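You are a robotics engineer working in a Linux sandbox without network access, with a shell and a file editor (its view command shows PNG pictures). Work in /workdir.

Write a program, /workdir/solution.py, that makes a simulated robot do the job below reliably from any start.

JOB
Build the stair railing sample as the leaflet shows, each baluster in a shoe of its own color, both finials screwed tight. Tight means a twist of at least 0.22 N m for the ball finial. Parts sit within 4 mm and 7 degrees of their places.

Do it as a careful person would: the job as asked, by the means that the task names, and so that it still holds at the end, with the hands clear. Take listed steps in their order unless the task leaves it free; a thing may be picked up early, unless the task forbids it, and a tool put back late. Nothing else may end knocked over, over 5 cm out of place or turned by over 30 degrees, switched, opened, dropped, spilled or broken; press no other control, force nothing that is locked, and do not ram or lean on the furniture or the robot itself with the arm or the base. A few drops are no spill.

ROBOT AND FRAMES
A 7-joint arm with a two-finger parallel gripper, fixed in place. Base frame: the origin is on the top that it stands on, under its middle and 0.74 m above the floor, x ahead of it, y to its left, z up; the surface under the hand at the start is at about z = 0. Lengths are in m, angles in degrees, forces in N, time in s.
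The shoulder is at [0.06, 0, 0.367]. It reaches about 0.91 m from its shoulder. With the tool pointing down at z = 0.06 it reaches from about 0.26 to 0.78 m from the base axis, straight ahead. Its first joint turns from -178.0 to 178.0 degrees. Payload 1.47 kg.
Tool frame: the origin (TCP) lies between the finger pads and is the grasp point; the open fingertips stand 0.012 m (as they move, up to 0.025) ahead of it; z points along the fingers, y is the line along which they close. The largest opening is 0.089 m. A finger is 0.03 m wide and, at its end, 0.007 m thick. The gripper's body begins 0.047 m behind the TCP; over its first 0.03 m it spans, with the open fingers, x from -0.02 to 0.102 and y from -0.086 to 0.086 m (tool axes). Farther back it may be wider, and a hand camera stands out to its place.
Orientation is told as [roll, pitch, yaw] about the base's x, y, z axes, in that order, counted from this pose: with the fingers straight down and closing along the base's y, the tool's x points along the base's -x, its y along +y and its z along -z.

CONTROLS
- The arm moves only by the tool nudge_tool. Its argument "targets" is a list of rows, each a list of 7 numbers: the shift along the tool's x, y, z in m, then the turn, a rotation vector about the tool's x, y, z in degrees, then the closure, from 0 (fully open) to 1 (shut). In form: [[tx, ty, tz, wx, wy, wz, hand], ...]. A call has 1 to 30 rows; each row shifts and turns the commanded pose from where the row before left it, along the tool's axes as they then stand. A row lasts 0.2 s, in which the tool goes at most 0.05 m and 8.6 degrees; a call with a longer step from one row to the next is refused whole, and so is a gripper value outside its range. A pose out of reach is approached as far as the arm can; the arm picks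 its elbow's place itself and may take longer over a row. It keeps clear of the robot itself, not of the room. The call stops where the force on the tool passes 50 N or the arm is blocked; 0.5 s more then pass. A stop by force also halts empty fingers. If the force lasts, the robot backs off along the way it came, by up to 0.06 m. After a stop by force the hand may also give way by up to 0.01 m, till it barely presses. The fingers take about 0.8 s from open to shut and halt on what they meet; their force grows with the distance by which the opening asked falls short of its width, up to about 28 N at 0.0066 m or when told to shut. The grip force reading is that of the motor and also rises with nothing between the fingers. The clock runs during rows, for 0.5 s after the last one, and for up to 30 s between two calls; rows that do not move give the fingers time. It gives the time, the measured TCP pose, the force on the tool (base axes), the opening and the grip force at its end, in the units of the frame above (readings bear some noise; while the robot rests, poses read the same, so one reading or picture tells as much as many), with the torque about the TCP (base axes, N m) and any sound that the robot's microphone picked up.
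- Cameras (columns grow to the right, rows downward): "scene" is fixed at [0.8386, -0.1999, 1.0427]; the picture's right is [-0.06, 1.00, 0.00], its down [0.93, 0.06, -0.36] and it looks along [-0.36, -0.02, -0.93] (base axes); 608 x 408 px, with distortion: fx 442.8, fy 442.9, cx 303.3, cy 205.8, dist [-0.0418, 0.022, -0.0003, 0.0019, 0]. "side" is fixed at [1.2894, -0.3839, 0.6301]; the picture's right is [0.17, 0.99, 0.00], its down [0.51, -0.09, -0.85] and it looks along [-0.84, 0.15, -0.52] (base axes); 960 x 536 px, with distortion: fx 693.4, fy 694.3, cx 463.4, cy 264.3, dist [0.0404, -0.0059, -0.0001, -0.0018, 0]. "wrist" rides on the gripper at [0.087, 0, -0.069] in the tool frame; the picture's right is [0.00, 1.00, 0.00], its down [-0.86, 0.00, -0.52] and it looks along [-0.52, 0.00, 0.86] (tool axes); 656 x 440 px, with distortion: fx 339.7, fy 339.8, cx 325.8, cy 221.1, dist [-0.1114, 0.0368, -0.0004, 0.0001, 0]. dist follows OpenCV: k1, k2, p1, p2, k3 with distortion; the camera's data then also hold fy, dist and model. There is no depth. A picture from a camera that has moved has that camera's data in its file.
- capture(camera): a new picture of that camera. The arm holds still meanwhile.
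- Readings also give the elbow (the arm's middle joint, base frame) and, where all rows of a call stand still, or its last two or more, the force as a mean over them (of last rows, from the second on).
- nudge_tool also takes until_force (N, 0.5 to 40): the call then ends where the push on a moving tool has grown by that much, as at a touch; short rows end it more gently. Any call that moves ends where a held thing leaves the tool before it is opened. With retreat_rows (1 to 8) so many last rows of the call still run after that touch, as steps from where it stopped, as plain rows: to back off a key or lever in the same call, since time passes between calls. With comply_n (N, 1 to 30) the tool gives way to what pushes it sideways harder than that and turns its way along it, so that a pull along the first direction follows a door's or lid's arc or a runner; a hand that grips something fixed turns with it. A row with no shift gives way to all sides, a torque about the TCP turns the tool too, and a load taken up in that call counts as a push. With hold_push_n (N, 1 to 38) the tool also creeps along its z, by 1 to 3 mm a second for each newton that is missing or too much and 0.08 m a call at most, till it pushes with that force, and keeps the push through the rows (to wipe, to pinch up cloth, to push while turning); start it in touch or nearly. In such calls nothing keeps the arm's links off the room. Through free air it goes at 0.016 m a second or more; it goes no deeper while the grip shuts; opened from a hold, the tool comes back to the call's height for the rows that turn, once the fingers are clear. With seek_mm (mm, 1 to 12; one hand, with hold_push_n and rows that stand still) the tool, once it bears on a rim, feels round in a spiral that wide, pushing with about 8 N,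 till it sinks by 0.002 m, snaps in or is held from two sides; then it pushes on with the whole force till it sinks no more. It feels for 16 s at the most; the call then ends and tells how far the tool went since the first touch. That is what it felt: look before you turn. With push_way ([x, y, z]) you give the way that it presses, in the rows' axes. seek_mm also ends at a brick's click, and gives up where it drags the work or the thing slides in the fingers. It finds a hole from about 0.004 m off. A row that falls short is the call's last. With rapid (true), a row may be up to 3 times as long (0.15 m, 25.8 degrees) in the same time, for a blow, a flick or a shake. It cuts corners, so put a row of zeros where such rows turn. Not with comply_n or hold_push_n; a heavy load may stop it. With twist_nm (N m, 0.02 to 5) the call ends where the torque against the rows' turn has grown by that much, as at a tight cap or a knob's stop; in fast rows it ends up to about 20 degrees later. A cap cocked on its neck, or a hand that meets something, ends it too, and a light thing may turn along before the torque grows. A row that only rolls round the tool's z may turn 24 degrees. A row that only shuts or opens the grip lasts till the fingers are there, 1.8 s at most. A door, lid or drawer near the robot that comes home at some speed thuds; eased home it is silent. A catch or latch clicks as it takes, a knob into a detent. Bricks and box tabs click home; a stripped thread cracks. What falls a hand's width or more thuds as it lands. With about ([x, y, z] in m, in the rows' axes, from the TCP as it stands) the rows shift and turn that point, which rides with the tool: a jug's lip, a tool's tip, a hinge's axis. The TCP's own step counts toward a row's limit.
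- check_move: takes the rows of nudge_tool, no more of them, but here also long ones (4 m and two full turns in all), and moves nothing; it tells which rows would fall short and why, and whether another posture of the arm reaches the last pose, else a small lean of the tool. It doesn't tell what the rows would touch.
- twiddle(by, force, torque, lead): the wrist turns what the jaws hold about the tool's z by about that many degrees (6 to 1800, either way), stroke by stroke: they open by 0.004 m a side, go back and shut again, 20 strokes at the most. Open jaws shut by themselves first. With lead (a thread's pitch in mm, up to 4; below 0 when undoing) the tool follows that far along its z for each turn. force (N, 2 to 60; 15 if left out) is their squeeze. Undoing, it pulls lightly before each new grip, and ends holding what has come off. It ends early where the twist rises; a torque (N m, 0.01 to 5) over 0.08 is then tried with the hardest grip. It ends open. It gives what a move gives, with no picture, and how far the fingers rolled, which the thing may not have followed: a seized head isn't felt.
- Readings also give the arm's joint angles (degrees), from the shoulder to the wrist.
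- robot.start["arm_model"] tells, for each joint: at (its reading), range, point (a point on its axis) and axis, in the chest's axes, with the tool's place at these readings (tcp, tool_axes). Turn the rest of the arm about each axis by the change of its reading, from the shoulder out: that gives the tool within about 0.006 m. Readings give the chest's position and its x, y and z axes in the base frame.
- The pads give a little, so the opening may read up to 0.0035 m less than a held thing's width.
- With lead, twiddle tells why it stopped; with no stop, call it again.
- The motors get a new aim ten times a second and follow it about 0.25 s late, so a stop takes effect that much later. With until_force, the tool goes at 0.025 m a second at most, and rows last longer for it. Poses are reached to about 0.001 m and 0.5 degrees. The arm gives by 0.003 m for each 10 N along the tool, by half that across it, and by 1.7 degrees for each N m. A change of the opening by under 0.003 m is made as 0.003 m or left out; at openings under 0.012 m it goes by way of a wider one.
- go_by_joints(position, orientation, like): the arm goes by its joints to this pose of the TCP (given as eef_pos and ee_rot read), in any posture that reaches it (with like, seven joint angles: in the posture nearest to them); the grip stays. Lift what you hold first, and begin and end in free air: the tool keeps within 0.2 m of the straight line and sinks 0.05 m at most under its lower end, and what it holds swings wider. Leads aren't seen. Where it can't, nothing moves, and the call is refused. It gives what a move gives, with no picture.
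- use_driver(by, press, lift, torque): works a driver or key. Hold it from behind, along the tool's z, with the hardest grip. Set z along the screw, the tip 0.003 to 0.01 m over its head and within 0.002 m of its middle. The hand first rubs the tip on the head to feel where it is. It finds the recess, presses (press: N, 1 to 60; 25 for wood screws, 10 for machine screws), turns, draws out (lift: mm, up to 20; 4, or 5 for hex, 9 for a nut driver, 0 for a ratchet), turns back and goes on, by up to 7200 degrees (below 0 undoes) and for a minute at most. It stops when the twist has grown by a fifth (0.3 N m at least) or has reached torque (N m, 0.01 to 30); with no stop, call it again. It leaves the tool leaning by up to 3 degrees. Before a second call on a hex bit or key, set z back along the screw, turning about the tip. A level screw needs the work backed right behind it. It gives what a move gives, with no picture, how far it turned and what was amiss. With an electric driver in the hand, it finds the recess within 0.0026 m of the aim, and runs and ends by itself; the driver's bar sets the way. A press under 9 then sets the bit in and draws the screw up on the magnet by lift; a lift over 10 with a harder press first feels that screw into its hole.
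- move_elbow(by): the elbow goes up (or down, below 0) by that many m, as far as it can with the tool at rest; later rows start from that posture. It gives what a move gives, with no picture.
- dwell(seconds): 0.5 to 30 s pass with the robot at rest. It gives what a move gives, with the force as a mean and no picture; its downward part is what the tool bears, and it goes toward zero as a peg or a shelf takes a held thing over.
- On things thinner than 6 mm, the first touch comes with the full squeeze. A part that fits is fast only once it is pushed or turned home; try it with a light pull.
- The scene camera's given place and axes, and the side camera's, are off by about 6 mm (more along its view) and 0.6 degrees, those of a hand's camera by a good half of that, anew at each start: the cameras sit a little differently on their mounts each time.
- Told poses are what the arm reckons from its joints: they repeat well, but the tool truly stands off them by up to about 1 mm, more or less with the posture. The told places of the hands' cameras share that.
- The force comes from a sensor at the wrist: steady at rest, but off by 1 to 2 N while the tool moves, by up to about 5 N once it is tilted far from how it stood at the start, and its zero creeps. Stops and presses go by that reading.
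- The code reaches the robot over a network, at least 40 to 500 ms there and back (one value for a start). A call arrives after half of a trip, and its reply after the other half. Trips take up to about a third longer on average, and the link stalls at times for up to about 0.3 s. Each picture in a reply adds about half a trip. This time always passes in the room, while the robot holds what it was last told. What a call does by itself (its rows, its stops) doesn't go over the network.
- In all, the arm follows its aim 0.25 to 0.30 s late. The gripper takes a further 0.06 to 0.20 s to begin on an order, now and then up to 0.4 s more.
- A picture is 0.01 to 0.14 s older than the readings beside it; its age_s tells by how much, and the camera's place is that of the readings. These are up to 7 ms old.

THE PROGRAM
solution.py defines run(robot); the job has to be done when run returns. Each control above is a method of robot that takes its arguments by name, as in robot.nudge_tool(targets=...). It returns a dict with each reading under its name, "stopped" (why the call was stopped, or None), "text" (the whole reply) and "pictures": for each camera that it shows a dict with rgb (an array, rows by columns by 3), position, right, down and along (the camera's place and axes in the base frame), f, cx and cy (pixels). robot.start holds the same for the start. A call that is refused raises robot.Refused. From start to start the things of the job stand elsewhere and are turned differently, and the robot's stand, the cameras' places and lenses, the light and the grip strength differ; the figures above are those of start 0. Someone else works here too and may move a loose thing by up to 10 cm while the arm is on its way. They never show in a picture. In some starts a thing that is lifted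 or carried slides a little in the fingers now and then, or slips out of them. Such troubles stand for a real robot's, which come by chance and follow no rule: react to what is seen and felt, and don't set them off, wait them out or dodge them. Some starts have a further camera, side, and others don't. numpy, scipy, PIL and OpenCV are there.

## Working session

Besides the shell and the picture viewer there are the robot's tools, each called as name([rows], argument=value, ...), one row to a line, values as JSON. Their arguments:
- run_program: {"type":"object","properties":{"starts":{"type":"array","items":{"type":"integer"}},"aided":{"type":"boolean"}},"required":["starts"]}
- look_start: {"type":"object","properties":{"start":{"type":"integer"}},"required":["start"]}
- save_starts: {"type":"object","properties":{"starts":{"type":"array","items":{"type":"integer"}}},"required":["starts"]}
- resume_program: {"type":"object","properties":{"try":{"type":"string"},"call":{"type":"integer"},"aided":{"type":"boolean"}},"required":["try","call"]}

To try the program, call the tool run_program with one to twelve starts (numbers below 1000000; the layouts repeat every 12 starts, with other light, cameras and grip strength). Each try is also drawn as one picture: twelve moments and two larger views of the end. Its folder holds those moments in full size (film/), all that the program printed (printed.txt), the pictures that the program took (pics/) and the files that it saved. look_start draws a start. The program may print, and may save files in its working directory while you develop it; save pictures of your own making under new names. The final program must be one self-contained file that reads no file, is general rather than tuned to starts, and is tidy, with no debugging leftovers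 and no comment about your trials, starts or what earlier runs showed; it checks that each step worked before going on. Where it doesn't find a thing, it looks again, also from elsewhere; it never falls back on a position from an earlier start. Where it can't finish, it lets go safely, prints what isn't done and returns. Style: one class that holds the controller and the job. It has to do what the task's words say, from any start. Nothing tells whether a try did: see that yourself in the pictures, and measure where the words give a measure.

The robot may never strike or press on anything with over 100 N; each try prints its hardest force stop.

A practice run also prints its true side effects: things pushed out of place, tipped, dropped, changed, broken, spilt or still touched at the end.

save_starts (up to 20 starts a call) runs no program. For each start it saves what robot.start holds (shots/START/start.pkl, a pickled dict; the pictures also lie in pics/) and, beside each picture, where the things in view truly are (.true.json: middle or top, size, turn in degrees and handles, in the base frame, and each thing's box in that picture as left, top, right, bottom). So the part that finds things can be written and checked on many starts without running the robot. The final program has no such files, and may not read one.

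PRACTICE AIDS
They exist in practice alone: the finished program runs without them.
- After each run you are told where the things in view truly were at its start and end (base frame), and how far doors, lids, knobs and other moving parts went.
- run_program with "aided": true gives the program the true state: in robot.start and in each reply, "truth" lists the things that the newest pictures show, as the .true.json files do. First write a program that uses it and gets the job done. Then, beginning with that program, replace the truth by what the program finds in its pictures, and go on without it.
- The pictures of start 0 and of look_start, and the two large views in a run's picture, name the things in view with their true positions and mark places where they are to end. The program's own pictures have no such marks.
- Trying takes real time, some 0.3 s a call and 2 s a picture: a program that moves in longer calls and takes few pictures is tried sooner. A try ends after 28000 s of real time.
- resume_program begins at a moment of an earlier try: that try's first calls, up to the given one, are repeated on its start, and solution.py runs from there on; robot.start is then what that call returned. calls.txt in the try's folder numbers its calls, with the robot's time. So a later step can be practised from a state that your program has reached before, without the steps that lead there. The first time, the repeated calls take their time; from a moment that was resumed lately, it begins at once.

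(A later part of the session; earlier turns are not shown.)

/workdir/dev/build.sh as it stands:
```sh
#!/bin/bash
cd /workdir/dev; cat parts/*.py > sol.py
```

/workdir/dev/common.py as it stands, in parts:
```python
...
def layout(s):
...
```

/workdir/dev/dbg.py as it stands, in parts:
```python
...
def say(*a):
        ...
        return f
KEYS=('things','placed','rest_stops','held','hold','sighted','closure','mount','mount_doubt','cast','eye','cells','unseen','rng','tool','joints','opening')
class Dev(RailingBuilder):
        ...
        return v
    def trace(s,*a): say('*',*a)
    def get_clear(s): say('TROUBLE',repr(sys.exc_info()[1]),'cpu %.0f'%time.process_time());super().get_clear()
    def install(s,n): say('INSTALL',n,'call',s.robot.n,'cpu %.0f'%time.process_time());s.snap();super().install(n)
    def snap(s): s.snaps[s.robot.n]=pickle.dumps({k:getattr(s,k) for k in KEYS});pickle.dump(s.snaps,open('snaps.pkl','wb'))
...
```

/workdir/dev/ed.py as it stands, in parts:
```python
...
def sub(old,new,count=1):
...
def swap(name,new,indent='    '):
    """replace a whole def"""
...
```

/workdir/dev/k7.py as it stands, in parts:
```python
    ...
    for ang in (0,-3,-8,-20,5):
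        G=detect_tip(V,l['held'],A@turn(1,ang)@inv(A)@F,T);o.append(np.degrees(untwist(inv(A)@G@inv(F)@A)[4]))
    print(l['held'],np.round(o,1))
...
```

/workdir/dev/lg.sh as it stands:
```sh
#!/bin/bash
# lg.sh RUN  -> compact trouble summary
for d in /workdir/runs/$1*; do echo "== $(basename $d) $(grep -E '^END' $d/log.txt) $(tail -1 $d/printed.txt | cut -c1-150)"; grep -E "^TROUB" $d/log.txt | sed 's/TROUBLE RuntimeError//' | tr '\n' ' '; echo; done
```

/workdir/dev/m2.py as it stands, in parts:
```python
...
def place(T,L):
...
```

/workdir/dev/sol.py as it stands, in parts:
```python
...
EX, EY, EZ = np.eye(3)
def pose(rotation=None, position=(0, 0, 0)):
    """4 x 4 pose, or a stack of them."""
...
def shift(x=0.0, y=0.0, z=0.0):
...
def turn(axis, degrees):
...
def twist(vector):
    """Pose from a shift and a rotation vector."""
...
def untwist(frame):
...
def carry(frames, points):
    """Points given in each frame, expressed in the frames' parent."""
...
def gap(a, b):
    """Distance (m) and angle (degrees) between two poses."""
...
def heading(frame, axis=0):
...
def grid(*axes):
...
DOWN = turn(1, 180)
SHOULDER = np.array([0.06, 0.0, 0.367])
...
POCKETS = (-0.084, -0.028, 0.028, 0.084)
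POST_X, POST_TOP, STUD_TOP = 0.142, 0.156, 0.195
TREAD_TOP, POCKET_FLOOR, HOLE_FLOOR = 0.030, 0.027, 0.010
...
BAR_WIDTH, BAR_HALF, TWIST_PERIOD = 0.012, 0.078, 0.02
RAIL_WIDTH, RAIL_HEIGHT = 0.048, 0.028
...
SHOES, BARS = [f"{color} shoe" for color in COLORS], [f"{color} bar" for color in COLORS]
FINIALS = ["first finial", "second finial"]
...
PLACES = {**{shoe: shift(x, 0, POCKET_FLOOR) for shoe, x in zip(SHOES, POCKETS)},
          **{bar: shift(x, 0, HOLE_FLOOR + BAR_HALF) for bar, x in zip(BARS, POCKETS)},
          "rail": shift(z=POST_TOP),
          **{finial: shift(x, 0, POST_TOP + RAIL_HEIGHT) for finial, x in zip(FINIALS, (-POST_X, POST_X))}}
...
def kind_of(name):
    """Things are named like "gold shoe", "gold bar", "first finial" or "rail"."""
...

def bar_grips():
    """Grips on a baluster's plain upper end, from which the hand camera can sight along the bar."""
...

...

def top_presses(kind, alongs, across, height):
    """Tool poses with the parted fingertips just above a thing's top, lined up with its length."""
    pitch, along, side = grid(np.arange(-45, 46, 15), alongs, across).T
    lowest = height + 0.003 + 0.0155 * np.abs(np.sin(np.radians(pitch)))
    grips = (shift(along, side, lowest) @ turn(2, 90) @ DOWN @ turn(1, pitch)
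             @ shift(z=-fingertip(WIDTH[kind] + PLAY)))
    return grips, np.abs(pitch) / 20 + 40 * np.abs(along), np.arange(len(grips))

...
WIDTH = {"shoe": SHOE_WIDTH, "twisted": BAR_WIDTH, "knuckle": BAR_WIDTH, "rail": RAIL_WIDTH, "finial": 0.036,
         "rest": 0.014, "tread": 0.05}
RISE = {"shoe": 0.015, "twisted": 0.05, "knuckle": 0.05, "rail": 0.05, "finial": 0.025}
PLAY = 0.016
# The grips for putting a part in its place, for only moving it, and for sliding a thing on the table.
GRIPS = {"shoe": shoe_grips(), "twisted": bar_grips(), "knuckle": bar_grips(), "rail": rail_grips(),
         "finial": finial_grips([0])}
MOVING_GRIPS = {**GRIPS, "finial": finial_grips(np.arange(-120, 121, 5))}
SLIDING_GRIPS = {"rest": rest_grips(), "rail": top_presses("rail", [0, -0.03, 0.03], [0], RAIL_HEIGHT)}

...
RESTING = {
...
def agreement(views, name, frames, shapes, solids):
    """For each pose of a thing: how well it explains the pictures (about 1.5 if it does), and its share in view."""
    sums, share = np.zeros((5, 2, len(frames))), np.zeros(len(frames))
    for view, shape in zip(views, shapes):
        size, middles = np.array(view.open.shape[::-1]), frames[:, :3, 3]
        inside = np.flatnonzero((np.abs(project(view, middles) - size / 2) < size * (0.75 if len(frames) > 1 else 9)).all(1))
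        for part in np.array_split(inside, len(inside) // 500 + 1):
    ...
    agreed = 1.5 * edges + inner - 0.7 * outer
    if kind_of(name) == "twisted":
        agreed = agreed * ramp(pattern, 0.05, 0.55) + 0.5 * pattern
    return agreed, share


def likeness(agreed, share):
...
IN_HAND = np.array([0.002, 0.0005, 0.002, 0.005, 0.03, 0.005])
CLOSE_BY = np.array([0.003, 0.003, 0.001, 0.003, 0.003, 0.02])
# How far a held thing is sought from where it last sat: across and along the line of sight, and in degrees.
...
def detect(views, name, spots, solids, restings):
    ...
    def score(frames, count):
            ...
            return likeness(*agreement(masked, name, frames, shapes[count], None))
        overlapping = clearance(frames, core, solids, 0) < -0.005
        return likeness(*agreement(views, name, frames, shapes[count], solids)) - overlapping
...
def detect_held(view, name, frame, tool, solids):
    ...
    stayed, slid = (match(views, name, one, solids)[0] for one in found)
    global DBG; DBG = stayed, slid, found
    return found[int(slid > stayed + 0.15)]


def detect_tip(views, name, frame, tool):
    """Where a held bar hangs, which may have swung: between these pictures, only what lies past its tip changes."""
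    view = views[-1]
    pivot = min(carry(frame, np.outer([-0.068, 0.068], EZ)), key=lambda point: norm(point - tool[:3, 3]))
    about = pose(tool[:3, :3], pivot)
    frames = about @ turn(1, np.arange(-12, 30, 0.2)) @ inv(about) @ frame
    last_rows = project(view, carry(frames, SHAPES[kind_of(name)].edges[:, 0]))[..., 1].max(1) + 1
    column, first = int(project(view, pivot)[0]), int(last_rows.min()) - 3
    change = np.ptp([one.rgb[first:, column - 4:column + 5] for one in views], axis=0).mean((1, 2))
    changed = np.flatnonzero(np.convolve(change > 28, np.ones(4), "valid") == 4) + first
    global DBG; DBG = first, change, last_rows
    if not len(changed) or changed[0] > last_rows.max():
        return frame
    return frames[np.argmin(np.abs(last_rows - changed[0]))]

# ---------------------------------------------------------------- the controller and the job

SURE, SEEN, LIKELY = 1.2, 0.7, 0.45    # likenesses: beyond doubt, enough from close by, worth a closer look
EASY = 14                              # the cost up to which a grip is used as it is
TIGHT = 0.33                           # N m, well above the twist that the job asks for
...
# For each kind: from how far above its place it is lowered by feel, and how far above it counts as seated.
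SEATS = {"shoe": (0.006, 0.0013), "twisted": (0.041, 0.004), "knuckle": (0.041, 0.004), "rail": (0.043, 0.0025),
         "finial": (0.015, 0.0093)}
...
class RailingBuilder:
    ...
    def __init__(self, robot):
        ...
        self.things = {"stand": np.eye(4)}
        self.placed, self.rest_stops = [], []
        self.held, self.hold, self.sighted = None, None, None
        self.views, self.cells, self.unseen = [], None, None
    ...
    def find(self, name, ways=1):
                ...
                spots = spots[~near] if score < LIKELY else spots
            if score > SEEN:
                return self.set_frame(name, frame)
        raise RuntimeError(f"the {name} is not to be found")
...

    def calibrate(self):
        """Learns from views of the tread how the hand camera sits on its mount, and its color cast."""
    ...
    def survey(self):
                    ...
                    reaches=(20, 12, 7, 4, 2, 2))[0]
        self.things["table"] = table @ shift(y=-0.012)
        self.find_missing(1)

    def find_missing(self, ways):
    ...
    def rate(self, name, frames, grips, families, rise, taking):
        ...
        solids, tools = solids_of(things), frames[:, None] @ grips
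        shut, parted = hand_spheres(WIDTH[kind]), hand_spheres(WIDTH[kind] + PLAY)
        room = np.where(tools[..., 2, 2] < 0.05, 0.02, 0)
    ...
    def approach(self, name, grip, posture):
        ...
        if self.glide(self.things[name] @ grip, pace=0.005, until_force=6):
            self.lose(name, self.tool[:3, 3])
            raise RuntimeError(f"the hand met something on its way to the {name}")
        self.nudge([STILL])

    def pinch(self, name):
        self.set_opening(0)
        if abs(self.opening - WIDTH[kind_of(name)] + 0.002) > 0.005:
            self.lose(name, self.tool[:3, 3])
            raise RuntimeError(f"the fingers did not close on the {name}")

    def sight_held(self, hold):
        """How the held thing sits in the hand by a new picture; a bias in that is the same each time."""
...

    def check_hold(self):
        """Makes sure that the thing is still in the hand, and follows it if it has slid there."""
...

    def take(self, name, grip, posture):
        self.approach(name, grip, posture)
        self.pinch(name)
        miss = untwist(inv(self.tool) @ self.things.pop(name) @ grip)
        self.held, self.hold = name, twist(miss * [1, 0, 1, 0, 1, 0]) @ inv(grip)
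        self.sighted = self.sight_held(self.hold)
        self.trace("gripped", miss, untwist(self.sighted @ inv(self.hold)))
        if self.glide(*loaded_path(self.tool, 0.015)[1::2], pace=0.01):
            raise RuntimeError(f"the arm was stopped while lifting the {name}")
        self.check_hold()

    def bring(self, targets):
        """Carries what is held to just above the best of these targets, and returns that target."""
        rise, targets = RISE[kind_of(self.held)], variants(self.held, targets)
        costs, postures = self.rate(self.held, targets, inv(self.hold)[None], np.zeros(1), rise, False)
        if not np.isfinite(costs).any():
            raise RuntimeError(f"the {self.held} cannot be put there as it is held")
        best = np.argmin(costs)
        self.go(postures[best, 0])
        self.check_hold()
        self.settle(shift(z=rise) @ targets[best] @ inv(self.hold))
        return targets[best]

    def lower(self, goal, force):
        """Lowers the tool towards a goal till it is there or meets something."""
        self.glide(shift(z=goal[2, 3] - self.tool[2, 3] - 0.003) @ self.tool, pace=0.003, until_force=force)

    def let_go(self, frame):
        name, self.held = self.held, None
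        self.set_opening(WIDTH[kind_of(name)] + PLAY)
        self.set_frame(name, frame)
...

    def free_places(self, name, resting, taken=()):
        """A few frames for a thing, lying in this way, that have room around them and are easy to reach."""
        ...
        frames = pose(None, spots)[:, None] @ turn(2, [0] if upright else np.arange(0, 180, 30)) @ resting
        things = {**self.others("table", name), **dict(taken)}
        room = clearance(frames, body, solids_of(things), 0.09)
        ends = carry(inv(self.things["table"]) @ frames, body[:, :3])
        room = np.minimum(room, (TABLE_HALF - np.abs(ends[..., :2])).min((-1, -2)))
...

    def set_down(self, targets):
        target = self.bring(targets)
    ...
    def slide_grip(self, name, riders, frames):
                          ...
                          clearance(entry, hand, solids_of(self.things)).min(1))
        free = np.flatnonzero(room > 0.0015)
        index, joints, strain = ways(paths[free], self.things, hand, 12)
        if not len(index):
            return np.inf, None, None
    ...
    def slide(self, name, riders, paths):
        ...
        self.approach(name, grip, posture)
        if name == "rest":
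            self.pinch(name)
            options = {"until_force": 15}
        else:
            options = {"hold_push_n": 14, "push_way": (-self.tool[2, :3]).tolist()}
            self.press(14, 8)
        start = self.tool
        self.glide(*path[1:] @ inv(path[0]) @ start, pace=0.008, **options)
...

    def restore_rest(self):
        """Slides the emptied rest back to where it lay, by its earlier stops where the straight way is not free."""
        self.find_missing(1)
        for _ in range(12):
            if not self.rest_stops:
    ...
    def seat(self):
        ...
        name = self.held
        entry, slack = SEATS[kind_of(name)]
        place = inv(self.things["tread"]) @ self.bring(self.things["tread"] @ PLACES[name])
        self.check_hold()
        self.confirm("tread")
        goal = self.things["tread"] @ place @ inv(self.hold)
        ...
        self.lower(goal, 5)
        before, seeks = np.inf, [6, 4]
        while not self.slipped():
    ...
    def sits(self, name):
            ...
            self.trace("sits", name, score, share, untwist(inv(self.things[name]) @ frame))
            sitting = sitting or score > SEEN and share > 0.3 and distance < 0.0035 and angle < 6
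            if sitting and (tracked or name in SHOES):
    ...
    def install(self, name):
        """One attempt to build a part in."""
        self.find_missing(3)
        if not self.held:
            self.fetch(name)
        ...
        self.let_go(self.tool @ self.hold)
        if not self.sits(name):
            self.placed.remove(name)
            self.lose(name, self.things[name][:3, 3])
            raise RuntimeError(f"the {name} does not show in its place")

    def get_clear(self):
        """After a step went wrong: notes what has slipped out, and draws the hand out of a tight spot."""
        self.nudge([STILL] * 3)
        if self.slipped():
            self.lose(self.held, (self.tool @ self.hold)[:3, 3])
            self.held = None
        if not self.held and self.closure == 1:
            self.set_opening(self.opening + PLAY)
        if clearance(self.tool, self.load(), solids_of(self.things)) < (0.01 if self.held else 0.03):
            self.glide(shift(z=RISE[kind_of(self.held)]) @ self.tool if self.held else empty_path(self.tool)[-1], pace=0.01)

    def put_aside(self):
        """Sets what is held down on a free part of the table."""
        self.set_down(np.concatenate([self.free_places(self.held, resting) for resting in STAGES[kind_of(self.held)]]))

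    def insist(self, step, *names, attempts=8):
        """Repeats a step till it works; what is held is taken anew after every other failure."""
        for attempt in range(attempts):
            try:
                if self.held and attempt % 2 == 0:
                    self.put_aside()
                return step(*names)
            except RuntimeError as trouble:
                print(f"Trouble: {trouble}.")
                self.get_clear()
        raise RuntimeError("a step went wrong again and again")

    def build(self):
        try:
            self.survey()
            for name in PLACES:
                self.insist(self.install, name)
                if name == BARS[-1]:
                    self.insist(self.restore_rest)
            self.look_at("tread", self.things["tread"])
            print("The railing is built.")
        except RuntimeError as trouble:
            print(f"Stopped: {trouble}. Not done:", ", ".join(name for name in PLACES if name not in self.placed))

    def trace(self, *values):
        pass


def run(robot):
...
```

```bash
cd /workdir/runs; for s in 13 21 23; do echo == $s; n=$(grep -n "TROUBLE.*bar d" 022_start$s/log.txt | head -1 | cut -d: -f1); head -$n 022_start$s/log.txt | tac | sed '/INSTALL/q' | tac | grep -E "short|seek|TROUB|TEXT" | cut -c1-170 | tail -9; done; grep -h -B3 "gripped" 022*/log.txt | grep -o "op0.01[0-9]*" | sort | uniq -c | tr '\n' ' '
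```

```text
== 13
  #258 nud t477 p[0.5291, -0.2626, 0.1716] r[-0.5, 67.4, 46.2] F[0.0, 4.7, 6.8] M[-0.06, 0.15, 0.18] op0.0129 {'hold_push_n': 8, 'push_way': [-0.9271838545667874, 0.00196
     TEXT the tool went since the first touch: [0.0019, 0.0005, -0.0016]
* short [ -2.5   2.2 -15.7  -2.6   0.1 -69.1]
* short [ -2.6   2.1 -15.7  -0.8   1.3 -67.6]
  #260 nud t496 p[0.5344, -0.2643, 0.1679] r[-0.3, 67.6, 50.4] F[-0.8, 3.3, 3.7] M[-0.11, 0.2, 0.12] op0.0129 {'hold_push_n': 8, 'push_way': [-0.9238795325112867, 0.00200
     TEXT the tool went since the first touch: [0.0049, -0.0014, -0.0035]
* short [  -8.9    4.9  -12.1    1.     1.3 -139.1]
* short [  -8.8    5.3  -12.1    6.3    1.6 -135.8]
TROUBLE RuntimeError('the black bar did not go into its place') cpu 144
== 21
* short [ 2.2  0.4 14.9 -5.2 -4.4 71.5]
  #237 nud t435 p[0.2221, -0.4256, 0.1522] r[-0.1, 75.8, 8.4] F[-0.9, -2.2, -1.7] M[0.08, 0.06, -0.31] op0.0129 {'hold_push_n': 8, 'push_way': [-0.9702957262759964, 0.005
     TEXT the tool went since the first touch: [0.0037, -0.0014, -0.0136]
* short [ 3.7  4.4  1.4 -1.8  1.2 82.7]
     TEXT POSTURE OFF [ 1. -3.  2.  0. -3. -3.  1.]
     TEXT POSTURE OFF [ 1. -5.  2.  0. -3. -4.  0.]
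     TEXT POSTURE OFF [-1. -4.  1. -0. -3. -4. -1.]
     TEXT POSTURE OFF [ 0. -5.  3.  0. -3. -5.  1.]
TROUBLE RuntimeError('the black bar does not show in its place') cpu 103
== 23
* short [ -0.2  -0.3 -37.5   9.8   1.2  -4.7]
  #315 nud t497 p[0.4019, 0.2226, 0.1937] r[-0.4, 69.2, 98.3] F[1.5, -0.4, 5.4] M[-0.71, -0.23, -0.05] op0.0129 {'hold_push_n': 8, 'push_way': [-0.9329535348254889, -0.00
     TEXT the tool went since the first touch: [-0.0042, -0.0017, -0.0007]
* short [  2.4  -1.5 -36.8  14.8  -6.7 -62.6]
  #316 nud t515 p[0.4002, 0.2154, 0.178] r[4.7, 64.4, 101.6] F[0.1, 0.4, -1.4] M[-0.35, -0.07, -0.04] op0.0129 {'hold_push_n': 8, 'push_way': [-0.9348256763960145, 0.0024
     TEXT the tool went since the first touch: [-0.0017, -0.0073, -0.0157] | stopped in row 2: it sank and bears again, or is held from two sides; the commanded pose is n
* short [  8.1  -2.9 -19.5 -66.8  32.9 -38.3]
* short [  7.6  -2.8 -19.5 -63.3  32.6 -38.3]
TROUBLE RuntimeError('the silver bar did not go into its place') cpu 144
      4 op0.0128      10 op0.0129 
```

```bash
cd /workdir/dev; cat > sh.py <<'EOF'
import sys,glob,re,collections
R=collections.defaultdict(list)
for f in sorted(glob.glob(f'/workdir/runs/{sys.argv[1]}*/log.txt')):
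    cur=None
    for l in open(f):
        if l.startswith('INSTALL'): cur=[];R[l.split(' call')[0].split()[-1]].append(cur)
        elif l.startswith('* short'): cur.append('%.0f'%abs(float(re.findall(r'-?[\d.]+',l)[2])))
        elif 'seek_mm' in l: cur.append('S')
for k,v in R.items(): print(k,' '.join('%s×%d'%x for x in collections.Counter(','.join(c) for c in v if c).most_common()))
EOF
python sh.py 02
```

```text
shoe 0×38 1×5 2,0×3 2×1 3,3,S,0×1 2,2,S,1×1
bar 0×7 1×5 2×4 3×3 15,15,S,32×1 18,18,S,16,16,S,12,12×1 15,2×1 19,19,S,15,15,S,1×1 37,38,S,37,S,20,20×1 20,20,S,16,16,S,43×1
rail 39,29,S,1×1 32,27,27,S,1×1 28,28,S,20,8,1×1 0×1
finial 10,7×2 10,10,S,6×1 11,7×1 10,8×1 8×1 7×1
```

```bash
cd /workdir/dev; cat > st.py <<'EOF'
import sys,glob,re,collections,numpy as np
R=collections.defaultdict(list);Q=collections.defaultdict(list)
for f in sorted(glob.glob(f'/workdir/runs/{sys.argv[1]}*/log.txt')):
    for l in open(f):
        m=re.match(r'\* (sits|seen) ([a-z ]+) (-?[\d.]+) ([\d.]+) \[(.*)\]',l)
        if m:
            v=np.array(m[5].split(),float);(R if m[1]=='sits' else Q)[m[2].replace('first ','').replace('second ','')].append((float(m[3]),float(m[4]),np.linalg.norm(v[:3]),np.linalg.norm(v[3:])*.0573))
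for t,D in(('sits',R),('seen',Q)):
  for k,v in D.items():
    v=np.array(v);g=v[v[:,1]>.3]
    if len(g): print(t,k,len(v),len(g),'score',np.sort(g[:,0])[:3],'med %.2f'%np.median(g[:,0]),'dist',np.sort(g[:,2])[::-1][:3].round(1),'ang',np.sort(g[:,3])[::-1][:2].round(1))
EOF
python st.py "022_start1[679]"
```

```text
sits black shoe 3 3 score [1.32 1.36 1.53] med 1.36 dist [0.5 0.3 0.3] ang [0.3 0.2]
sits gold shoe 3 3 score [1.64 1.82 1.93] med 1.82 dist [0.7 0.5 0.5] ang [0.4 0.2]
sits silver shoe 3 3 score [1.27 1.28 1.31] med 1.28 dist [1.5 0.9 0.5] ang [0.5 0.3]
sits copper shoe 3 3 score [1.58 1.66 1.69] med 1.66 dist [1.3 0.6 0.4] ang [0.4 0.2]
sits black bar 3 3 score [1.33 1.36 1.46] med 1.36 dist [2.5 2.3 2.1] ang [0.5 0.4]
sits gold bar 3 3 score [1.46 1.47 1.47] med 1.47 dist [1.7 1.4 0.5] ang [0.5 0.1]
sits silver bar 7 7 score [0.46 0.48 0.52] med 0.56 dist [2.6 2.4 2.3] ang [0.4 0.3]
sits copper bar 3 3 score [1.19 1.22 1.35] med 1.22 dist [2.9 1.8 0.8] ang [0.2 0.1]
sits rail 6 6 score [1.11 1.15 1.21] med 1.29 dist [2.4 2.1 1.7] ang [0.3 0.2]
sits finial 13 11 score [1.05 1.06 1.09] med 1.19 dist [2.1 1.3 1.2] ang [0. 0.]
seen black shoe 5 5 score [1.47 1.56 1.58] med 1.58 dist [1.7 1.  0.6] ang [0.5 0.2]
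seen tread 80 45 score [1.2  1.3  1.33] med 1.52 dist [2.2 2.2 1.9] ang [0.5 0.5]
seen gold shoe 3 3 score [1.64 1.98 2.03] med 1.98 dist [0.5 0.4 0.2] ang [0.3 0.2]
seen silver shoe 4 4 score [1.32 1.34 1.37] med 1.35 dist [0.7 0.6 0.6] ang [0.5 0.2]
seen copper shoe 3 3 score [1.72 1.77 1.92] med 1.77 dist [0.8 0.4 0.3] ang [1.3 0.1]
seen black bar 3 3 score [0.71 0.85 1.24] med 0.85 dist [2.  1.  0.8] ang [0.2 0.2]
seen rest 11 11 score [1.2  1.42 1.44] med 1.80 dist [3.5 3.3 1.6] ang [0.1 0.1]
seen gold bar 3 3 score [1.64 1.77 1.78] med 1.77 dist [1.7 1.6 0.9] ang [0.3 0.2]
seen silver bar 3 3 score [1.48 1.48 1.54] med 1.48 dist [2.8 1.8 0.7] ang [0.6 0. ]
seen copper bar 3 3 score [1.61 1.67 1.77] med 1.67 dist [1.2 1.  0.6] ang [0.2 0.1]
seen rail 3 3 score [1.39 1.42 1.44] med 1.42 dist [0.9 0.9 0.6] ang [0.1 0. ]
seen finial 16 16 score [0.31 1.5  1.5 ] med 1.58 dist [4.4 4.1 1.8] ang [1.1 0.7]
```

```bash
cd /workdir/dev && cat > /tmp/e1.py <<'EOF'
from ed import *
sub('''    global DBG; DBG = stayed, slid, found
''','')
swap('detect_tip','''
def detect_tip(views, name, frame, tool):
    """Where a held bar hangs, which may have swung: between these pictures, only what lies past its tip changes."""
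    view = views[-1]
    pivot = min(carry(frame, np.outer([-0.068, 0.068], EZ)), key=lambda point: norm(point - tool[:3, 3]))
    about = pose(tool[:3, :3], pivot)
    frames = about @ turn(1, np.arange(-12, 30, 0.2)) @ inv(about) @ frame
    last_rows = project(view, carry(frames, SHAPES[kind_of(name)].edges[:, 0]))[..., 1].max(1)
    column = int(project(view, pivot)[0])
    change = np.ptp([one.rgb[:, column - 4:column + 5] for one in views], axis=0).mean((1, 2))
    changed = np.flatnonzero(np.convolve(change > 28, np.ones(4), "valid") == 4)
    changed = changed[(changed > last_rows.min() - 3) & (changed < last_rows.max())]
    if not len(changed):
        return frame
    row = changed[0] - 1.5 + np.argmax(np.diff(change[changed[0] - 2:changed[0] + 5]))
    if row < last_rows.min() + 3:
        raise RuntimeError(f"the {name} has swung far in the fingers")
    return frames[np.argmax(last_rows < row)]
''',indent='')
sub('''CLOSE_BY = np.array([0.003, 0.003, 0.001, 0.003, 0.003, 0.02])''','''CLOSE_BY = np.array([0.003, 0.003, 0.001, 0.012, 0.012, 0.02])''')
# ---- vision: gates
sub('''    if kind_of(name) == "twisted":
        agreed = agreed * ramp(pattern, 0.05, 0.55) + 0.5 * pattern
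''','''    if kind_of(name) == "twisted":
        agreed = agreed * ramp(pattern, 0.05, 0.55) + 0.5 * pattern
    elif kind_of(name) == "shoe" and len(frames) == 1:
        agreed = agreed * ramp(edges, 0.1, 0.45)
''')
sub("clearance(frames, core, solids, 0) < -0.005","clearance(frames, core, solids, 0) < -0.003")
# ---- grips
swap('bar_grips','''
def bar_grips(alongs, upright):
    """Grips across a baluster; to stand it upright, the hand camera has to sight along it to its tip."""
    pitch, along, depth = grid(np.arange(-40, 36, 5), alongs, np.arange(-0.002, 0.0141, 0.002)).T
    grips = shift(z=along) @ turn(1, -90) @ turn(1, -pitch) @ shift(z=depth - fingertip(BAR_WIDTH))
    cover = covered(grips, BAR_WIDTH, grid(np.linspace(-0.0055, 0.0055, 12), [0], np.linspace(-BAR_HALF, BAR_HALF, 79)))
    cost = 8 * (1 - cover / cover.max()) + 60 * (0.014 - depth) + 60 * np.abs(along - alongs[0])
    return grips, cost + (np.abs(pitch - 20) / 8 + 4 * (pitch < 15) if upright else np.abs(pitch) / 20), pitch
''',indent='')
sub('''GRIPS = {"shoe": shoe_grips(), "twisted": bar_grips(), "knuckle": bar_grips(), "rail": rail_grips(),
         "finial": finial_grips([0])}
MOVING_GRIPS = {**GRIPS, "finial": finial_grips(np.arange(-120, 121, 5))}
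''','''GRIPS = {"shoe": shoe_grips(), "rail": rail_grips(), "finial": finial_grips([0]),
         **dict.fromkeys(("twisted", "knuckle"), bar_grips([0.058, 0.052, 0.064], True))}
MOVING_GRIPS = {**GRIPS, "finial": finial_grips(np.arange(-120, 121, 5)),
                **dict.fromkeys(("twisted", "knuckle"), bar_grips([0.058, 0.07], False))}
''')
# ---- handling
swap('pinch','''
    def pinch(self, name):
        self.set_opening(0)
        if not -0.007 < self.opening - WIDTH[kind_of(name)] < (0.007 if name in BARS else 0.003):
            self.lose_around(name, self.tool[:3, 3])
            raise RuntimeError(f"the fingers did not close on the {name}")
''')
sub('''            self.lose(name, self.tool[:3, 3])
            raise RuntimeError(f"the hand met''','''            self.lose_around(name, self.tool[:3, 3])
            raise RuntimeError(f"the hand met''')
swap('sight_held','''
    def sight_held(self, views):
        """How the held thing shows in the hand, and by how far that differs from when it was last sighted."""
        name, frame, points = self.held, self.tool @ self.sighted, SHAPES[kind_of(self.held)].faces[:, 0]
        if name not in BARS:
            frame = detect_held(views[-1], name, frame, self.tool, self.screens(name))
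        elif len(views) > 2:
            frame = detect_tip(views, name, frame, self.tool)
        sighted = inv(self.tool) @ frame
        return sighted, norm(carry(sighted, points) - carry(self.sighted, points), axis=1).max()
''')
swap('check_hold','''
    def check_hold(self, views):
        """Makes sure that the thing is still in the hand, and follows it if it has slid there."""
        if self.slipped():
            raise RuntimeError(f"the {self.held} is not between the fingers")
        sighted, moved = self.sight_held(views)
        self.trace("hold", moved * 1e3, untwist(sighted @ inv(self.sighted)))
        if moved > (0.002 if self.held in BARS else 0.0015):
            self.hold, self.sighted = sighted @ inv(self.sighted) @ self.hold, sighted
''')
swap('take','''
    def take(self, name, grip, posture):
        self.approach(name, grip, posture)
        self.pinch(name)
        miss = untwist(inv(self.tool) @ self.things.pop(name) @ grip)
        self.held = name
        self.hold = self.sighted = twist(miss * [1, 0, 1, 0, 1, 0]) @ inv(grip)
        # A small difference is the camera's bias, which stays the same while the thing is held.
        self.sighted, moved = self.sight_held([self.capture()])
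        self.trace("gripped", miss, untwist(self.sighted @ inv(self.hold)))
        if moved > 0.0035:
            self.hold = self.sighted
        if self.glide(*loaded_path(self.tool, 0.015)[1::2], pace=0.01):
            raise RuntimeError(f"the arm was stopped while lifting the {name}")
        self.check_hold([self.capture()])
''')
swap('bring','''
    def bring(self, targets):
        """Carries what is held to just above the best of these targets, and returns that target."""
        rise, targets = RISE[kind_of(self.held)], variants(self.held, targets)
        for _ in range(4):
            costs, postures = self.rate(self.held, targets, inv(self.hold)[None], np.zeros(1), rise, False)
            if not np.isfinite(costs).any():
                break
            target, planned, views = targets[np.argmin(costs)], self.hold, []
            self.go(postures[np.argmin(costs), 0])
            while gap(planned, self.hold)[1] < 3:
                self.settle(loaded_path(target @ inv(self.hold), rise)[max(3 - len(views), 1)])
                if len(views) == 3:
                    return target
                views.append(self.capture())
                self.check_hold(views)
        raise RuntimeError(f"the {self.held} cannot be put there as it is held")
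''')
swap('set_down','''
    def stages(self, name):
        """Sets of frames in which a part can be set down out of the way, the best set first."""
        kind = kind_of(name)
        if name in BARS and "rest" in self.things:
            slots = self.things["rest"] @ shift(np.linspace(-0.075, 0.075, 7)) @ RESTING[kind][0][0]
            solids = solids_of(self.others("table", "rest", name))
            yield slots[clearance(slots, thing_spheres(kind, np.eye(4)), solids) > 0.018]
        for resting in STAGES[kind]:
            yield self.free_places(name, resting)

    def set_down(self, targets):
        target = self.bring(targets)
        self.lower(target @ inv(self.hold), 3 if self.held in FINIALS else 8)
        self.let_go(target)
''')
swap('stage','''
    def stage(self, name):
        """Moves a thing to a free place where it is easy to take anew, and stands it upright if it can."""
        for targets in self.stages(name):
            cost, grip, posture = self.choose_grip(name, MOVING_GRIPS[kind_of(name)], targets)
            if np.isfinite(cost):
                self.take(name, grip, posture)
                self.set_down(targets)
                return True
        return False
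''')
sub('''def free_places(self, name, resting, taken=()):''','''def free_places(self, name, resting):''')
sub('''        things = {**self.others("table", name), **dict(taken)}
        room = clearance(frames, body, solids_of(things), 0.09)
''','''        room = clearance(frames, body, solids_of(self.others("table", name)), 0.09)
''')
sub('''    def calibrate(self):''','''    def lose_around(self, name, place):
        """Forgets a thing, and the loose parts near a place too, since they may have been knocked."""
        for part, frame in self.others(*self.placed).items():
            if part in PLACES and norm(frame[:2, 3] - place[:2]) < 0.13:
                del self.things[part]
        self.lose(name, place)

    def calibrate(self):''')
sub('''"twisted": (0.041, 0.004), "knuckle": (0.041, 0.004)''','''"twisted": (0.041, 0.01), "knuckle": (0.041, 0.01)''')
sub('''        self.check_hold()
        self.confirm("tread")
''','''        if name in FINIALS and self.tool[2, 2] > -np.cos(np.radians(7)):
            raise RuntimeError(f"the {name} is held askew")
        self.confirm("tread")
''')
sub('''        entry, slack = SEATS[kind_of(name)]
''','''        entry, slack = SEATS[kind_of(name)]
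        if name in BARS and self.opening > BAR_WIDTH + 0.0021:
            raise RuntimeError(f"the {name} is held by its corners")
''')
sub("before, seeks = np.inf, [6, 4]","before, seeks = np.inf, [] if name in BARS else [4, 6, 4]")
sub("distance < 0.0035 and angle < 6","distance < 0.005 and angle < 7")
sub('''            if score > SEEN:
                return self.set_frame(name, frame)''','''            if score > max(SEEN, 1 - 0.06 * attempt):
                return self.set_frame(name, frame)''')
EOF
PYTHONPATH=. python /tmp/e1.py && sh build.sh && cat lay.py | head -20
```

```text
from common import *
from sol import *
ims=[]
for s in range(12):
    im=np.full((520,520,3),255,np.uint8)
    ts=layout(s);print(s,len(ts));tr=[t for t in ts if 'tread' in t['name']][0]
    F=shift(*tr['centre'][:2])@turn(2,tr['yaw']);Fi=inv(F)
    def px(P): P=carry(Fi,np.c_[P,np.zeros(len(P))]);return np.c_[260+P[:,0]*420,300-P[:,1]*420].astype(np.int32)
    def box(c,yaw,h,col,th=-1):
        P=carry(shift(*c[:2])@turn(2,yaw),np.array([[-h[0],-h[1],0],[h[0],-h[1],0],[h[0],h[1],0],[-h[0],h[1],0]]))[:,:2]
        cv2.fillPoly(im,[px(P)],col) if th<0 else cv2.polylines(im,[px(P)],True,col,th)
    box(carry(F,np.array([[0,.07,0]]))[0],tr['yaw'],(.6,.35),(200,200,200),1)
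    for t in ts:
        n=t['name'];col=(0,0,0) if 'black' in n else (220,180,0) if 'gold' in n else (150,150,170) if 'silver' in n else (220,90,30) if 'copper' in n else (170,130,90)
        box(t['centre'],t['yaw'],np.array(t['size'][:2])/2,col,1 if 'rest' in n or 'leaf' in n else -1)
    for x in(-.142,.142): box(carry(F,np.array([[x,0,0]]))[0],tr['yaw'],(.02,.02),(255,255,255))
    box([0,.04],0,(.14,.18),(0,0,255),2)
    c=px(np.array([[.06,0]]))[0];cv2.circle(im,tuple(c.tolist()),int(.063*420),(0,0,255),1);cv2.circle(im,tuple(c.tolist()),int(.72*420),(0,200,255),1)
    cv2.putText(im,str(s),(5,25),0,.8,(255,0,0),2)
    ims.append(im[100:450])
```

```bash
cd /workdir/dev && cat > k8.py <<'EOF'
from w import *
ims=[]
for s in (10,6,0,2):
    W=world_from_truth(layout(s),1);ims.append(plan_picture(W));print(s,W['tread'][:2,3],'%.0f'%heading(W['tread']))
cv2.imwrite('/workdir/out/a.png',np.vstack([np.hstack(ims[:2]),np.hstack(ims[2:])])[...,::-1])
EOF
OMP_NUM_THREADS=1 python k8.py; ls ../shots/10/pics
```

```text
10 [ 0.082 -0.181] 49
6 [ 0.442 -0.153] 139
0 [ 0.356 -0.272] 131
2 [ 0.457 -0.174] 137
000_scene.json
000_scene.png
000_scene.true.json
000_side.json
000_side.png
000_side.true.json
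000_wrist.json
000_wrist.png
000_wrist.true.json
```

View /workdir/out/a.png

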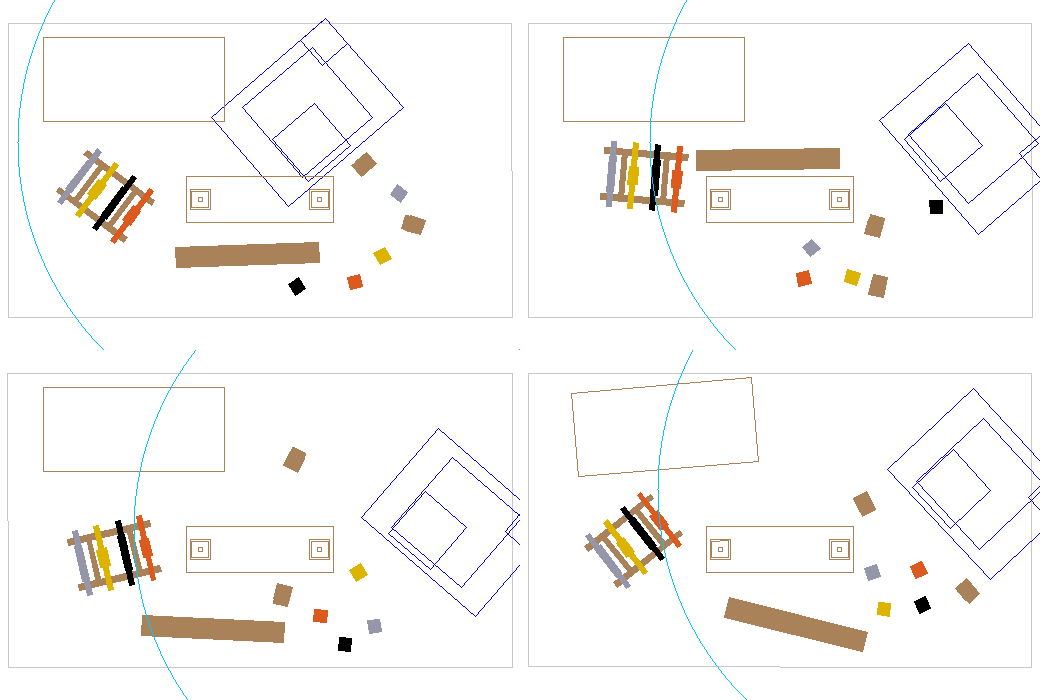

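```bash
cd /workdir/dev && cat > /tmp/e1.py <<'EOF'
from ed import *
sub('''    sums, share = np.zeros((5, 2, len(frames))), np.zeros(len(frames))
''','''    sums, share, fitted = np.zeros((5, 2, len(frames))), np.zeros(len(frames)), len(frames) == 1
''')
sub("(0.75 if len(frames) > 1 else 9)","(9 if fitted else 0.75)")
sub('''"shoe" and len(frames) == 1:''','''"shoe" and fitted:''')
sub('''def top_presses(kind, alongs, across, height):
    """Tool poses with the parted fingertips just above a thing's top, lined up with its length."""
    pitch, along, side = grid(np.arange(-45, 46, 15), alongs, across).T
    lowest = height + 0.003 + 0.0155 * np.abs(np.sin(np.radians(pitch)))
    grips = (shift(along, side, lowest) @ turn(2, 90) @ DOWN @ turn(1, pitch)
             @ shift(z=-fingertip(WIDTH[kind] + PLAY)))
''','''def post_grips():
    """Grips on one of the tread's posts; the lower, the better for dragging it."""
    pitch, facing, height = grid(np.arange(-90, 91, 15), [0, 90, 180, 270], np.arange(0.08, 0.141, 0.02)).T
    grips = shift(POST_X, 0, height) @ turn(2, facing) @ DOWN @ turn(1, pitch) @ shift(z=0.008 - fingertip(POST_WIDTH))
    return grips, 40 * (height - 0.08), np.arange(len(grips))


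def rail_presses():
    """Tool poses with the parted fingertips just above the rail's top, lined up with its length."""
    pitch, along = grid(np.arange(-45, 46, 15), [0, -0.03, 0.03]).T
    lowest = RAIL_HEIGHT + 0.003 + 0.0155 * np.abs(np.sin(np.radians(pitch)))
    grips = shift(along, 0, lowest) @ turn(2, 90) @ DOWN @ turn(1, pitch) @ shift(z=-fingertip(RAIL_WIDTH + PLAY))
''')
sub('''POST_X, POST_TOP, STUD_TOP = 0.142, 0.156, 0.195''','''POST_X, POST_WIDTH, POST_TOP, STUD_TOP = 0.142, 0.040, 0.156, 0.195''')
sub('''"rest": 0.014, "tread": 0.05}''','''"rest": 0.014, "tread": POST_WIDTH}''')
sub('''"rail": top_presses("rail", [0, -0.03, 0.03], [0], RAIL_HEIGHT)}''','''"tread": post_grips(), "rail": rail_presses()}''')
sub('''        free = np.flatnonzero(room > 0.0015)
        index, joints, strain = ways(paths[free], self.things, hand, 12)
''','''        if name == "tread":
            # It is too heavy to be turned in the fingers, so it is pulled by the post that has the longer way.
            room[norm((paths[:, 3] - entry[:, 0])[:, :3, 3], axis=1) < gap(frames[0], frames[-1])[0]] = 0
        free = np.flatnonzero(room > 0.0015)
        index, joints, strain = ways(paths[free], self.things, hand, 12)
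''')
sub('''        if name == "rest":
            self.pinch(name)
            options = {"until_force": 15}
        else:
            options = {"hold_push_n": 14, "push_way": (-self.tool[2, :3]).tolist()}
            self.press(14, 8)
''','''        if name == "rail":
            options = {"hold_push_n": 14, "push_way": (-self.tool[2, :3]).tolist()}
            self.press(14, 8)
        else:
            options = {"until_force": 25}
            self.pinch(name)
''')
sub('''    def restore_rest(self):''','''    def make_room(self):
        """Turns the tread a little away from the robot's own stand, if the railing would come too near that."""
        start, solids = self.things["tread"], solids_of({"stand": self.things["stand"]})
        pivot = shift(-0.09 * np.sign(carry(inv(start), SHOULDER[None])[0, 0]))
        angles = np.array(sorted(range(-24, 25, 2), key=abs))
        paths = start @ pivot @ turn(2, np.outer(angles, np.linspace(0, 1, 7))) @ inv(pivot)
        paths = paths[[np.less(gap(self.tread_start, path[-1]), [0.042, 25]).all() for path in paths]]
        bars = np.vstack([thing_spheres(kind_of(bar), PLACES[bar]) for bar in BARS])
        posts = norm(carry(paths[:, -1], np.outer([-POST_X, POST_X], EX))[..., :2] - SHOULDER[:2], axis=-1).min(1)
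        lack = np.maximum(0.02 - clearance(paths[:, -1], bars, solids), 0) + np.maximum(0.2 - posts, 0)
        if not len(paths) or lack[0] < lack.min() + 0.012:
            return
        paths = paths[np.argsort(lack, kind="stable")[:4]]
        for part in PLACES:
            near = solids_of({part: self.things[part]})
            if clearance(paths[0], thing_spheres("tread", np.eye(4)), near).min() < 0.035:
                self.stage(part)
        if self.slide("tread", [], paths):
            if gap(start, self.things["tread"])[1] < 2:
                raise RuntimeError("the tread did not move")
            self.make_room()

    def restore_rest(self):''')
sub('''        self.placed, self.rest_stops = [], []
''','''        self.placed, self.rest_stops, self.tread_start = [], [], None
''')
sub('''        self.things["table"] = table @ shift(y=-0.012)
        self.find_missing(1)''','''        self.things["table"], self.tread_start = table @ shift(y=-0.012), self.things["tread"]
        self.find_missing(1)''')
swap('get_clear','''
    def get_clear(self):
        """Notes what has slipped out of the hand, and draws the hand out of a tight spot."""
        self.nudge([STILL] * 3)
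        if self.slipped():
            self.lose_around(self.held, (self.tool @ self.hold)[:3, 3])
            self.held = None
        if not self.held and self.closure == 1:
            self.set_opening(self.opening + PLAY)
        if clearance(self.tool, self.load(), solids_of(self.things)) < (0.01 if self.held else 0.03):
            way_out = shift(z=RISE[kind_of(self.held)]) @ self.tool if self.held else empty_path(self.tool)[-1]
            self.glide(way_out, pace=0.01)
''')
swap('put_aside','''
    def put_aside(self):
        """Sets what is held down out of the way; if it is held too oddly for that, just as it hangs."""
        load = self.load()
        hanging = shift(z=(load[:, 2] + load[:, 3]).max() + 0.002) @ DOWN @ self.hold
        for targets in [*self.stages(self.held), self.free_places(self.held, hanging)]:
            try:
                return self.set_down(targets)
            except RuntimeError:
                if self.slipped():
                    raise
        self.set_down(targets, watching=False)

    def review(self):
        """Makes sure that the parts which are built in, but not yet held by others, still sit in their places."""
        covered_shoes = [shoe for shoe, bar in zip(SHOES, BARS) if bar in self.placed]
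        for name in [] if "rail" in self.placed else self.placed[::-1]:
            if name not in covered_shoes:
                self.verify(name)

    def recover(self, thoroughly):
        """Gets ready for another attempt after a step went wrong."""
        self.get_clear()
        if thoroughly:
            if self.held:
                self.put_aside()
            if self.placed:
                self.find_missing(3)
                self.review()
''')
sub('''    def bring(self, targets):''','''    def bring(self, targets, watching=True):''')
sub('''                views.append(self.capture())
                self.check_hold(views)
''','''                views.append(self.capture())
                if watching:
                    self.check_hold(views)
''')
sub('''    def set_down(self, targets):
        target = self.bring(targets)''','''    def set_down(self, targets, watching=True):
        target = self.bring(targets, watching)''')
swap('sits','''
    def verify(self, name):
        """Makes sure, if need be from several sides, that a part sits in its place."""
        views, sitting = [], False
        for attempt in range(5):
            target = "tread" if sitting else name
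            views.append(self.look_at(target, self.things[target], views) if attempt else self.capture())
            tracked = self.confirm("tread")
            score, share, frame = self.refit(name, self.things[name], CLOSE_BY)
            distance, angle = gap(self.things[name], frame)
            self.trace("sits", name, score, share, untwist(inv(self.things[name]) @ frame))
            sitting = sitting or score > SEEN and share > 0.3 and distance < 0.005 and angle < 7
            if sitting and (tracked or name in SHOES):
                break
        if not sitting:
            self.placed.remove(name)
            self.lose(name, self.things[name][:3, 3])
            raise RuntimeError(f"the {name} does not show in its place")
''')
sub('''        if not self.sits(name):
            self.placed.remove(name)
            self.lose(name, self.things[name][:3, 3])
            raise RuntimeError(f"the {name} does not show in its place")

    def get_clear''','''        self.verify(name)

    def get_clear''')
swap('insist','''
    def work(self):
        """Does all that is still to be done."""
        if self.tread_start is None:
            self.survey()
        self.find_missing(3)
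        if not self.placed and not self.held:
            self.make_room()
        for name in PLACES:
            if name not in self.placed:
                self.install(name)
        self.restore_rest()
        self.look_at("tread", self.things["tread"])

    def give_up(self):
        """Sets down what is still held, draws the hand back and tells what is not done."""
        try:
            self.get_clear()
            if self.held:
                self.put_aside()
        except (RuntimeError, self.robot.Refused):
            if self.held:
                self.glide(shift(z=-self.tool[2, 3]) @ self.tool, pace=0.005, until_force=4)
                self.let_go(self.tool @ self.hold)
        undone = [f"the {name} is not built in" for name in PLACES if name not in self.placed]
        undone += ["the baluster rest is not back in its place"] if self.rest_stops else []
        print(f"Not done: {'; '.join(undone) or 'the last look at the railing'}.")
''')
swap('build','''
    def build(self):
        """Works till the job is done, or till it has gone wrong too often."""
        setbacks = []
        while setbacks.count(len(self.placed)) < 10:
            try:
                if setbacks:
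                    self.recover(setbacks.count(len(self.placed)) % 2 == 0)
                self.work()
                return print("The railing is built.")
            except (RuntimeError, self.robot.Refused) as trouble:
                print(f"Trouble: {trouble}.")
                self.trace("TROUBLE", trouble)
                setbacks.append(len(self.placed))
        self.give_up()
''')
sub('''        """One attempt to build a part in."""
        self.find_missing(3)
''','''        """One attempt to build a part in."""
''')
sub('''        self.find_missing(1)
        for _ in range(12):''','''        for _ in range(12):''')
EOF
PYTHONPATH=. python /tmp/e1.py && sh build.sh && python - <<'EOF'
import re
s=open('/workdir/dev/dbg.py').read()
s=s.replace("""    def get_clear(s): say('TROUBLE',repr(sys.exc_info()[1]),'cpu %.0f'%time.process_time());super().get_clear()\n""","")
s=s.replace("def trace(s,*a): say('*',*a)","def trace(s,*a): say(*a,'#%d'%s.robot.n) if a[0]=='TROUBLE' else say('*',*a)")
s=s.replace("'rest_stops',","'rest_stops','tread_start',")
open('/workdir/dev/dbg.py','w').write(s)
EOF
sed -i "s/TROUBLE RuntimeError\/\//TROUBLE\/|\//" lg.sh
cat > k9.py <<'EOF'
from w import *
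import types,time,sys
for s in range(12):
    b=RailingBuilder(types.SimpleNamespace(start=load(s)));W=world_from_truth(layout(s),1);W['first finial'],W['second finial']=W.pop('left finial'),W.pop('right finial');b.things=W;b.tread_start=W['tread']
    def stage(n):
        for t in b.stages(n):
            c=b.choose_grip(n,MOVING_GRIPS[kind_of(n)],t)[0];print(s,'stage',n,c,t[0,:2,3]);W[n]=t[0];return True
    def slide(n,r,paths):
        for p in paths:
            c,g,q=b.slide_grip(n,r,p);print(s,'slide',untwist(inv(p[0])@p[-1]),c,None if g is None else (g[:3,3],g[:3,2],g[:3,1]))
        W[n]=paths[0][-1]
        for m in PLACES:
            if m in FINIALS: W[m]=b.free_places(m,np.eye(4))[0]
            print('  ',m,'%.1f'%b.choose_grip(m,GRIPS[kind_of(m)],W['tread']@PLACES[m])[0],end='');W[m]=W['tread']@PLACES[m]
    b.stage,b.slide=stage,slide
    b.make_room()
EOF
OMP_NUM_THREADS=1 python k9.py; OMP_NUM_THREADS=1 python k7.py | head -5
```

```text
10 stage rail 7.719225632559943 [ 0.073 -0.451]
10 slide [-0.004 -0.028  0.     0.     0.    -0.314] 3.7979117332178736 (array([ 0.142, -0.014,  0.108]), array([ 0.   ,  0.866, -0.5  ]), array([-1.,  0.,  0.]))
10 slide [-0.005 -0.031  0.     0.     0.    -0.349] 3.8066654246260256 (array([ 0.142, -0.014,  0.108]), array([ 0.   ,  0.866, -0.5  ]), array([-1.,  0.,  0.]))
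10 slide [-0.007 -0.034  0.     0.     0.    -0.384] 3.833759335632401 (array([ 0.142, -0.014,  0.108]), array([ 0.   ,  0.866, -0.5  ]), array([-1.,  0.,  0.]))
10 slide [-0.008 -0.037  0.     0.     0.    -0.419] 3.8274627663546177 (array([ 0.142, -0.014,  0.108]), array([ 0.   ,  0.866, -0.5  ]), array([-1.,  0.,  0.]))
   black shoe 13.2   gold shoe 11.3   silver shoe 12.0   copper shoe inf   black bar 11.3   gold bar 12.3   silver bar 13.1   copper bar 11.8   rail 7.7   first finial 7.0   second finial 7.9black bar [-0.6 -0.6 -0.6 -0.6 -0.6]
gold bar [0.4 0.4 0.4 0.4 0.4]
silver bar [0.8 0.8 0.8 0.8 0.8]
copper bar [0.8 0.8 0.8 0.8 0.8]
black bar [-0.2 -0.2 -0.2 -0.2 -0.2]/workdir/dev/sol.py:1482: RuntimeWarning: divide by zero encountered in divide
  total = (np.resize(costs, len(grips)) + 0.004 / room)[free[index]] + strain + 0.5 * travel(joints, self.joints)
Traceback (most recent call last):
  File "/workdir/dev/k7.py", line 11, in <module>
    g=GRIPS['knuckle'];i=np.flatnonzero(g[2]==pitch)[np.argmin(g[1][g[2]==pitch])];F=T@inv(g[0][i]);pv=min(carry(F,np.outer([-.068,.068],EZ)),key=lambda p:norm(p-T[:3,3]));A=pose(T[:3,:3],pv)
                                                     ~~~~~~~~~^^^^^^^^^^^^^^^^^^^
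ValueError: attempt to get argmin of an empty sequence
```

```bash
cd /workdir/dev && python - <<'EOF'
from ed import *
sub("gap(frames[0], frames[-1])[0]] = 0\n","gap(frames[0], frames[-1])[0]] = -1\n")
EOF
sh build.sh; cat > k10.py <<'EOF'
from w import *
import types,time,sys
s=10
b=RailingBuilder(types.SimpleNamespace(start=load(s)));W=world_from_truth(layout(s),1);W['first finial'],W['second finial']=W.pop('left finial'),W.pop('right finial');b.things=W;T=W['tread'];del W['rail']
for a,dx in ((-18,0),(-22,0),(-24,0),(-20,-.02),(-20,.02)):
  W['tread']=T@shift(-.09+dx)@turn(2,a)@shift(.09)
  for m in SHOES[:3]: W[m]=W['tread']@PLACES[m]
  m='copper shoe';g,c,f=GRIPS['shoe']
  give=b.rate(m,variants(m,W['tread']@PLACES[m]),g,f,.015,False)[0]+c
  take=b.rate(m,variants(m,W[m]),g,f,.015,True)[0].min(0)
  print(a,dx,[(w,sorted(set(f[np.isfinite(give[w])].tolist())),round(give[w].min(),1)) for w in range(4) if np.isfinite(give[w]).any()],'%.1f'%(give+take).min())
print(sorted(set(f[np.isfinite(take)].tolist())))
EOF
OMP_NUM_THREADS=1 python k10.py; grep -h "^\* grip .* shoe" ../runs/022*/log.txt | awk '{print $3,$6}' | sort | uniq -c | tr -s '\n ' ' '
```

```text
-18 0 [] inf
-22 0 [] inf
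-24 0 [] inf
-20 -0.02 [] inf
-20 0.02 [] inf
[-40.0, -32.0, -24.0, -16.0, -8.0, 0.0, 8.0, 16.0, 24.0, 32.0, 40.0, 48.0, 56.0, 64.0]
 9 black -16.00 5 black -8.00 6 copper -16.00 2 copper -8.00 1 gold -8.00 6 gold 0.00 1 gold 8.00 2 silver -16.00 8 silver 0.00 
```

```bash
cd /workdir/dev && python - <<'EOF'
from ed import *
sub("PLAY = 0.016\n","PLAY, LETTING_GO = 0.016, 0.008    # how much wider than a thing the fingers part before and after a grip\n")
sub("hand_spheres(WIDTH[kind]), hand_spheres(WIDTH[kind] + PLAY)","hand_spheres(WIDTH[kind]), hand_spheres(WIDTH[kind] + (PLAY if taking else LETTING_GO))")
sub('''        name, self.held = self.held, None
        self.set_opening(WIDTH[kind_of(name)] + PLAY)''','''        name, self.held = self.held, None
        self.set_opening(max(WIDTH[kind_of(name)] + LETTING_GO, self.opening + 0.004))''')
EOF
sh build.sh; OMP_NUM_THREADS=1 python k10.py
```

```text
-18 0 [] inf
-22 0 [] inf
-24 0 [] inf
-20 -0.02 [] inf
-20 0.02 [] inf
[-40.0, -32.0, -24.0, -16.0, -8.0, 0.0, 8.0, 16.0, 24.0, 32.0, 40.0, 48.0, 56.0, 64.0]
```

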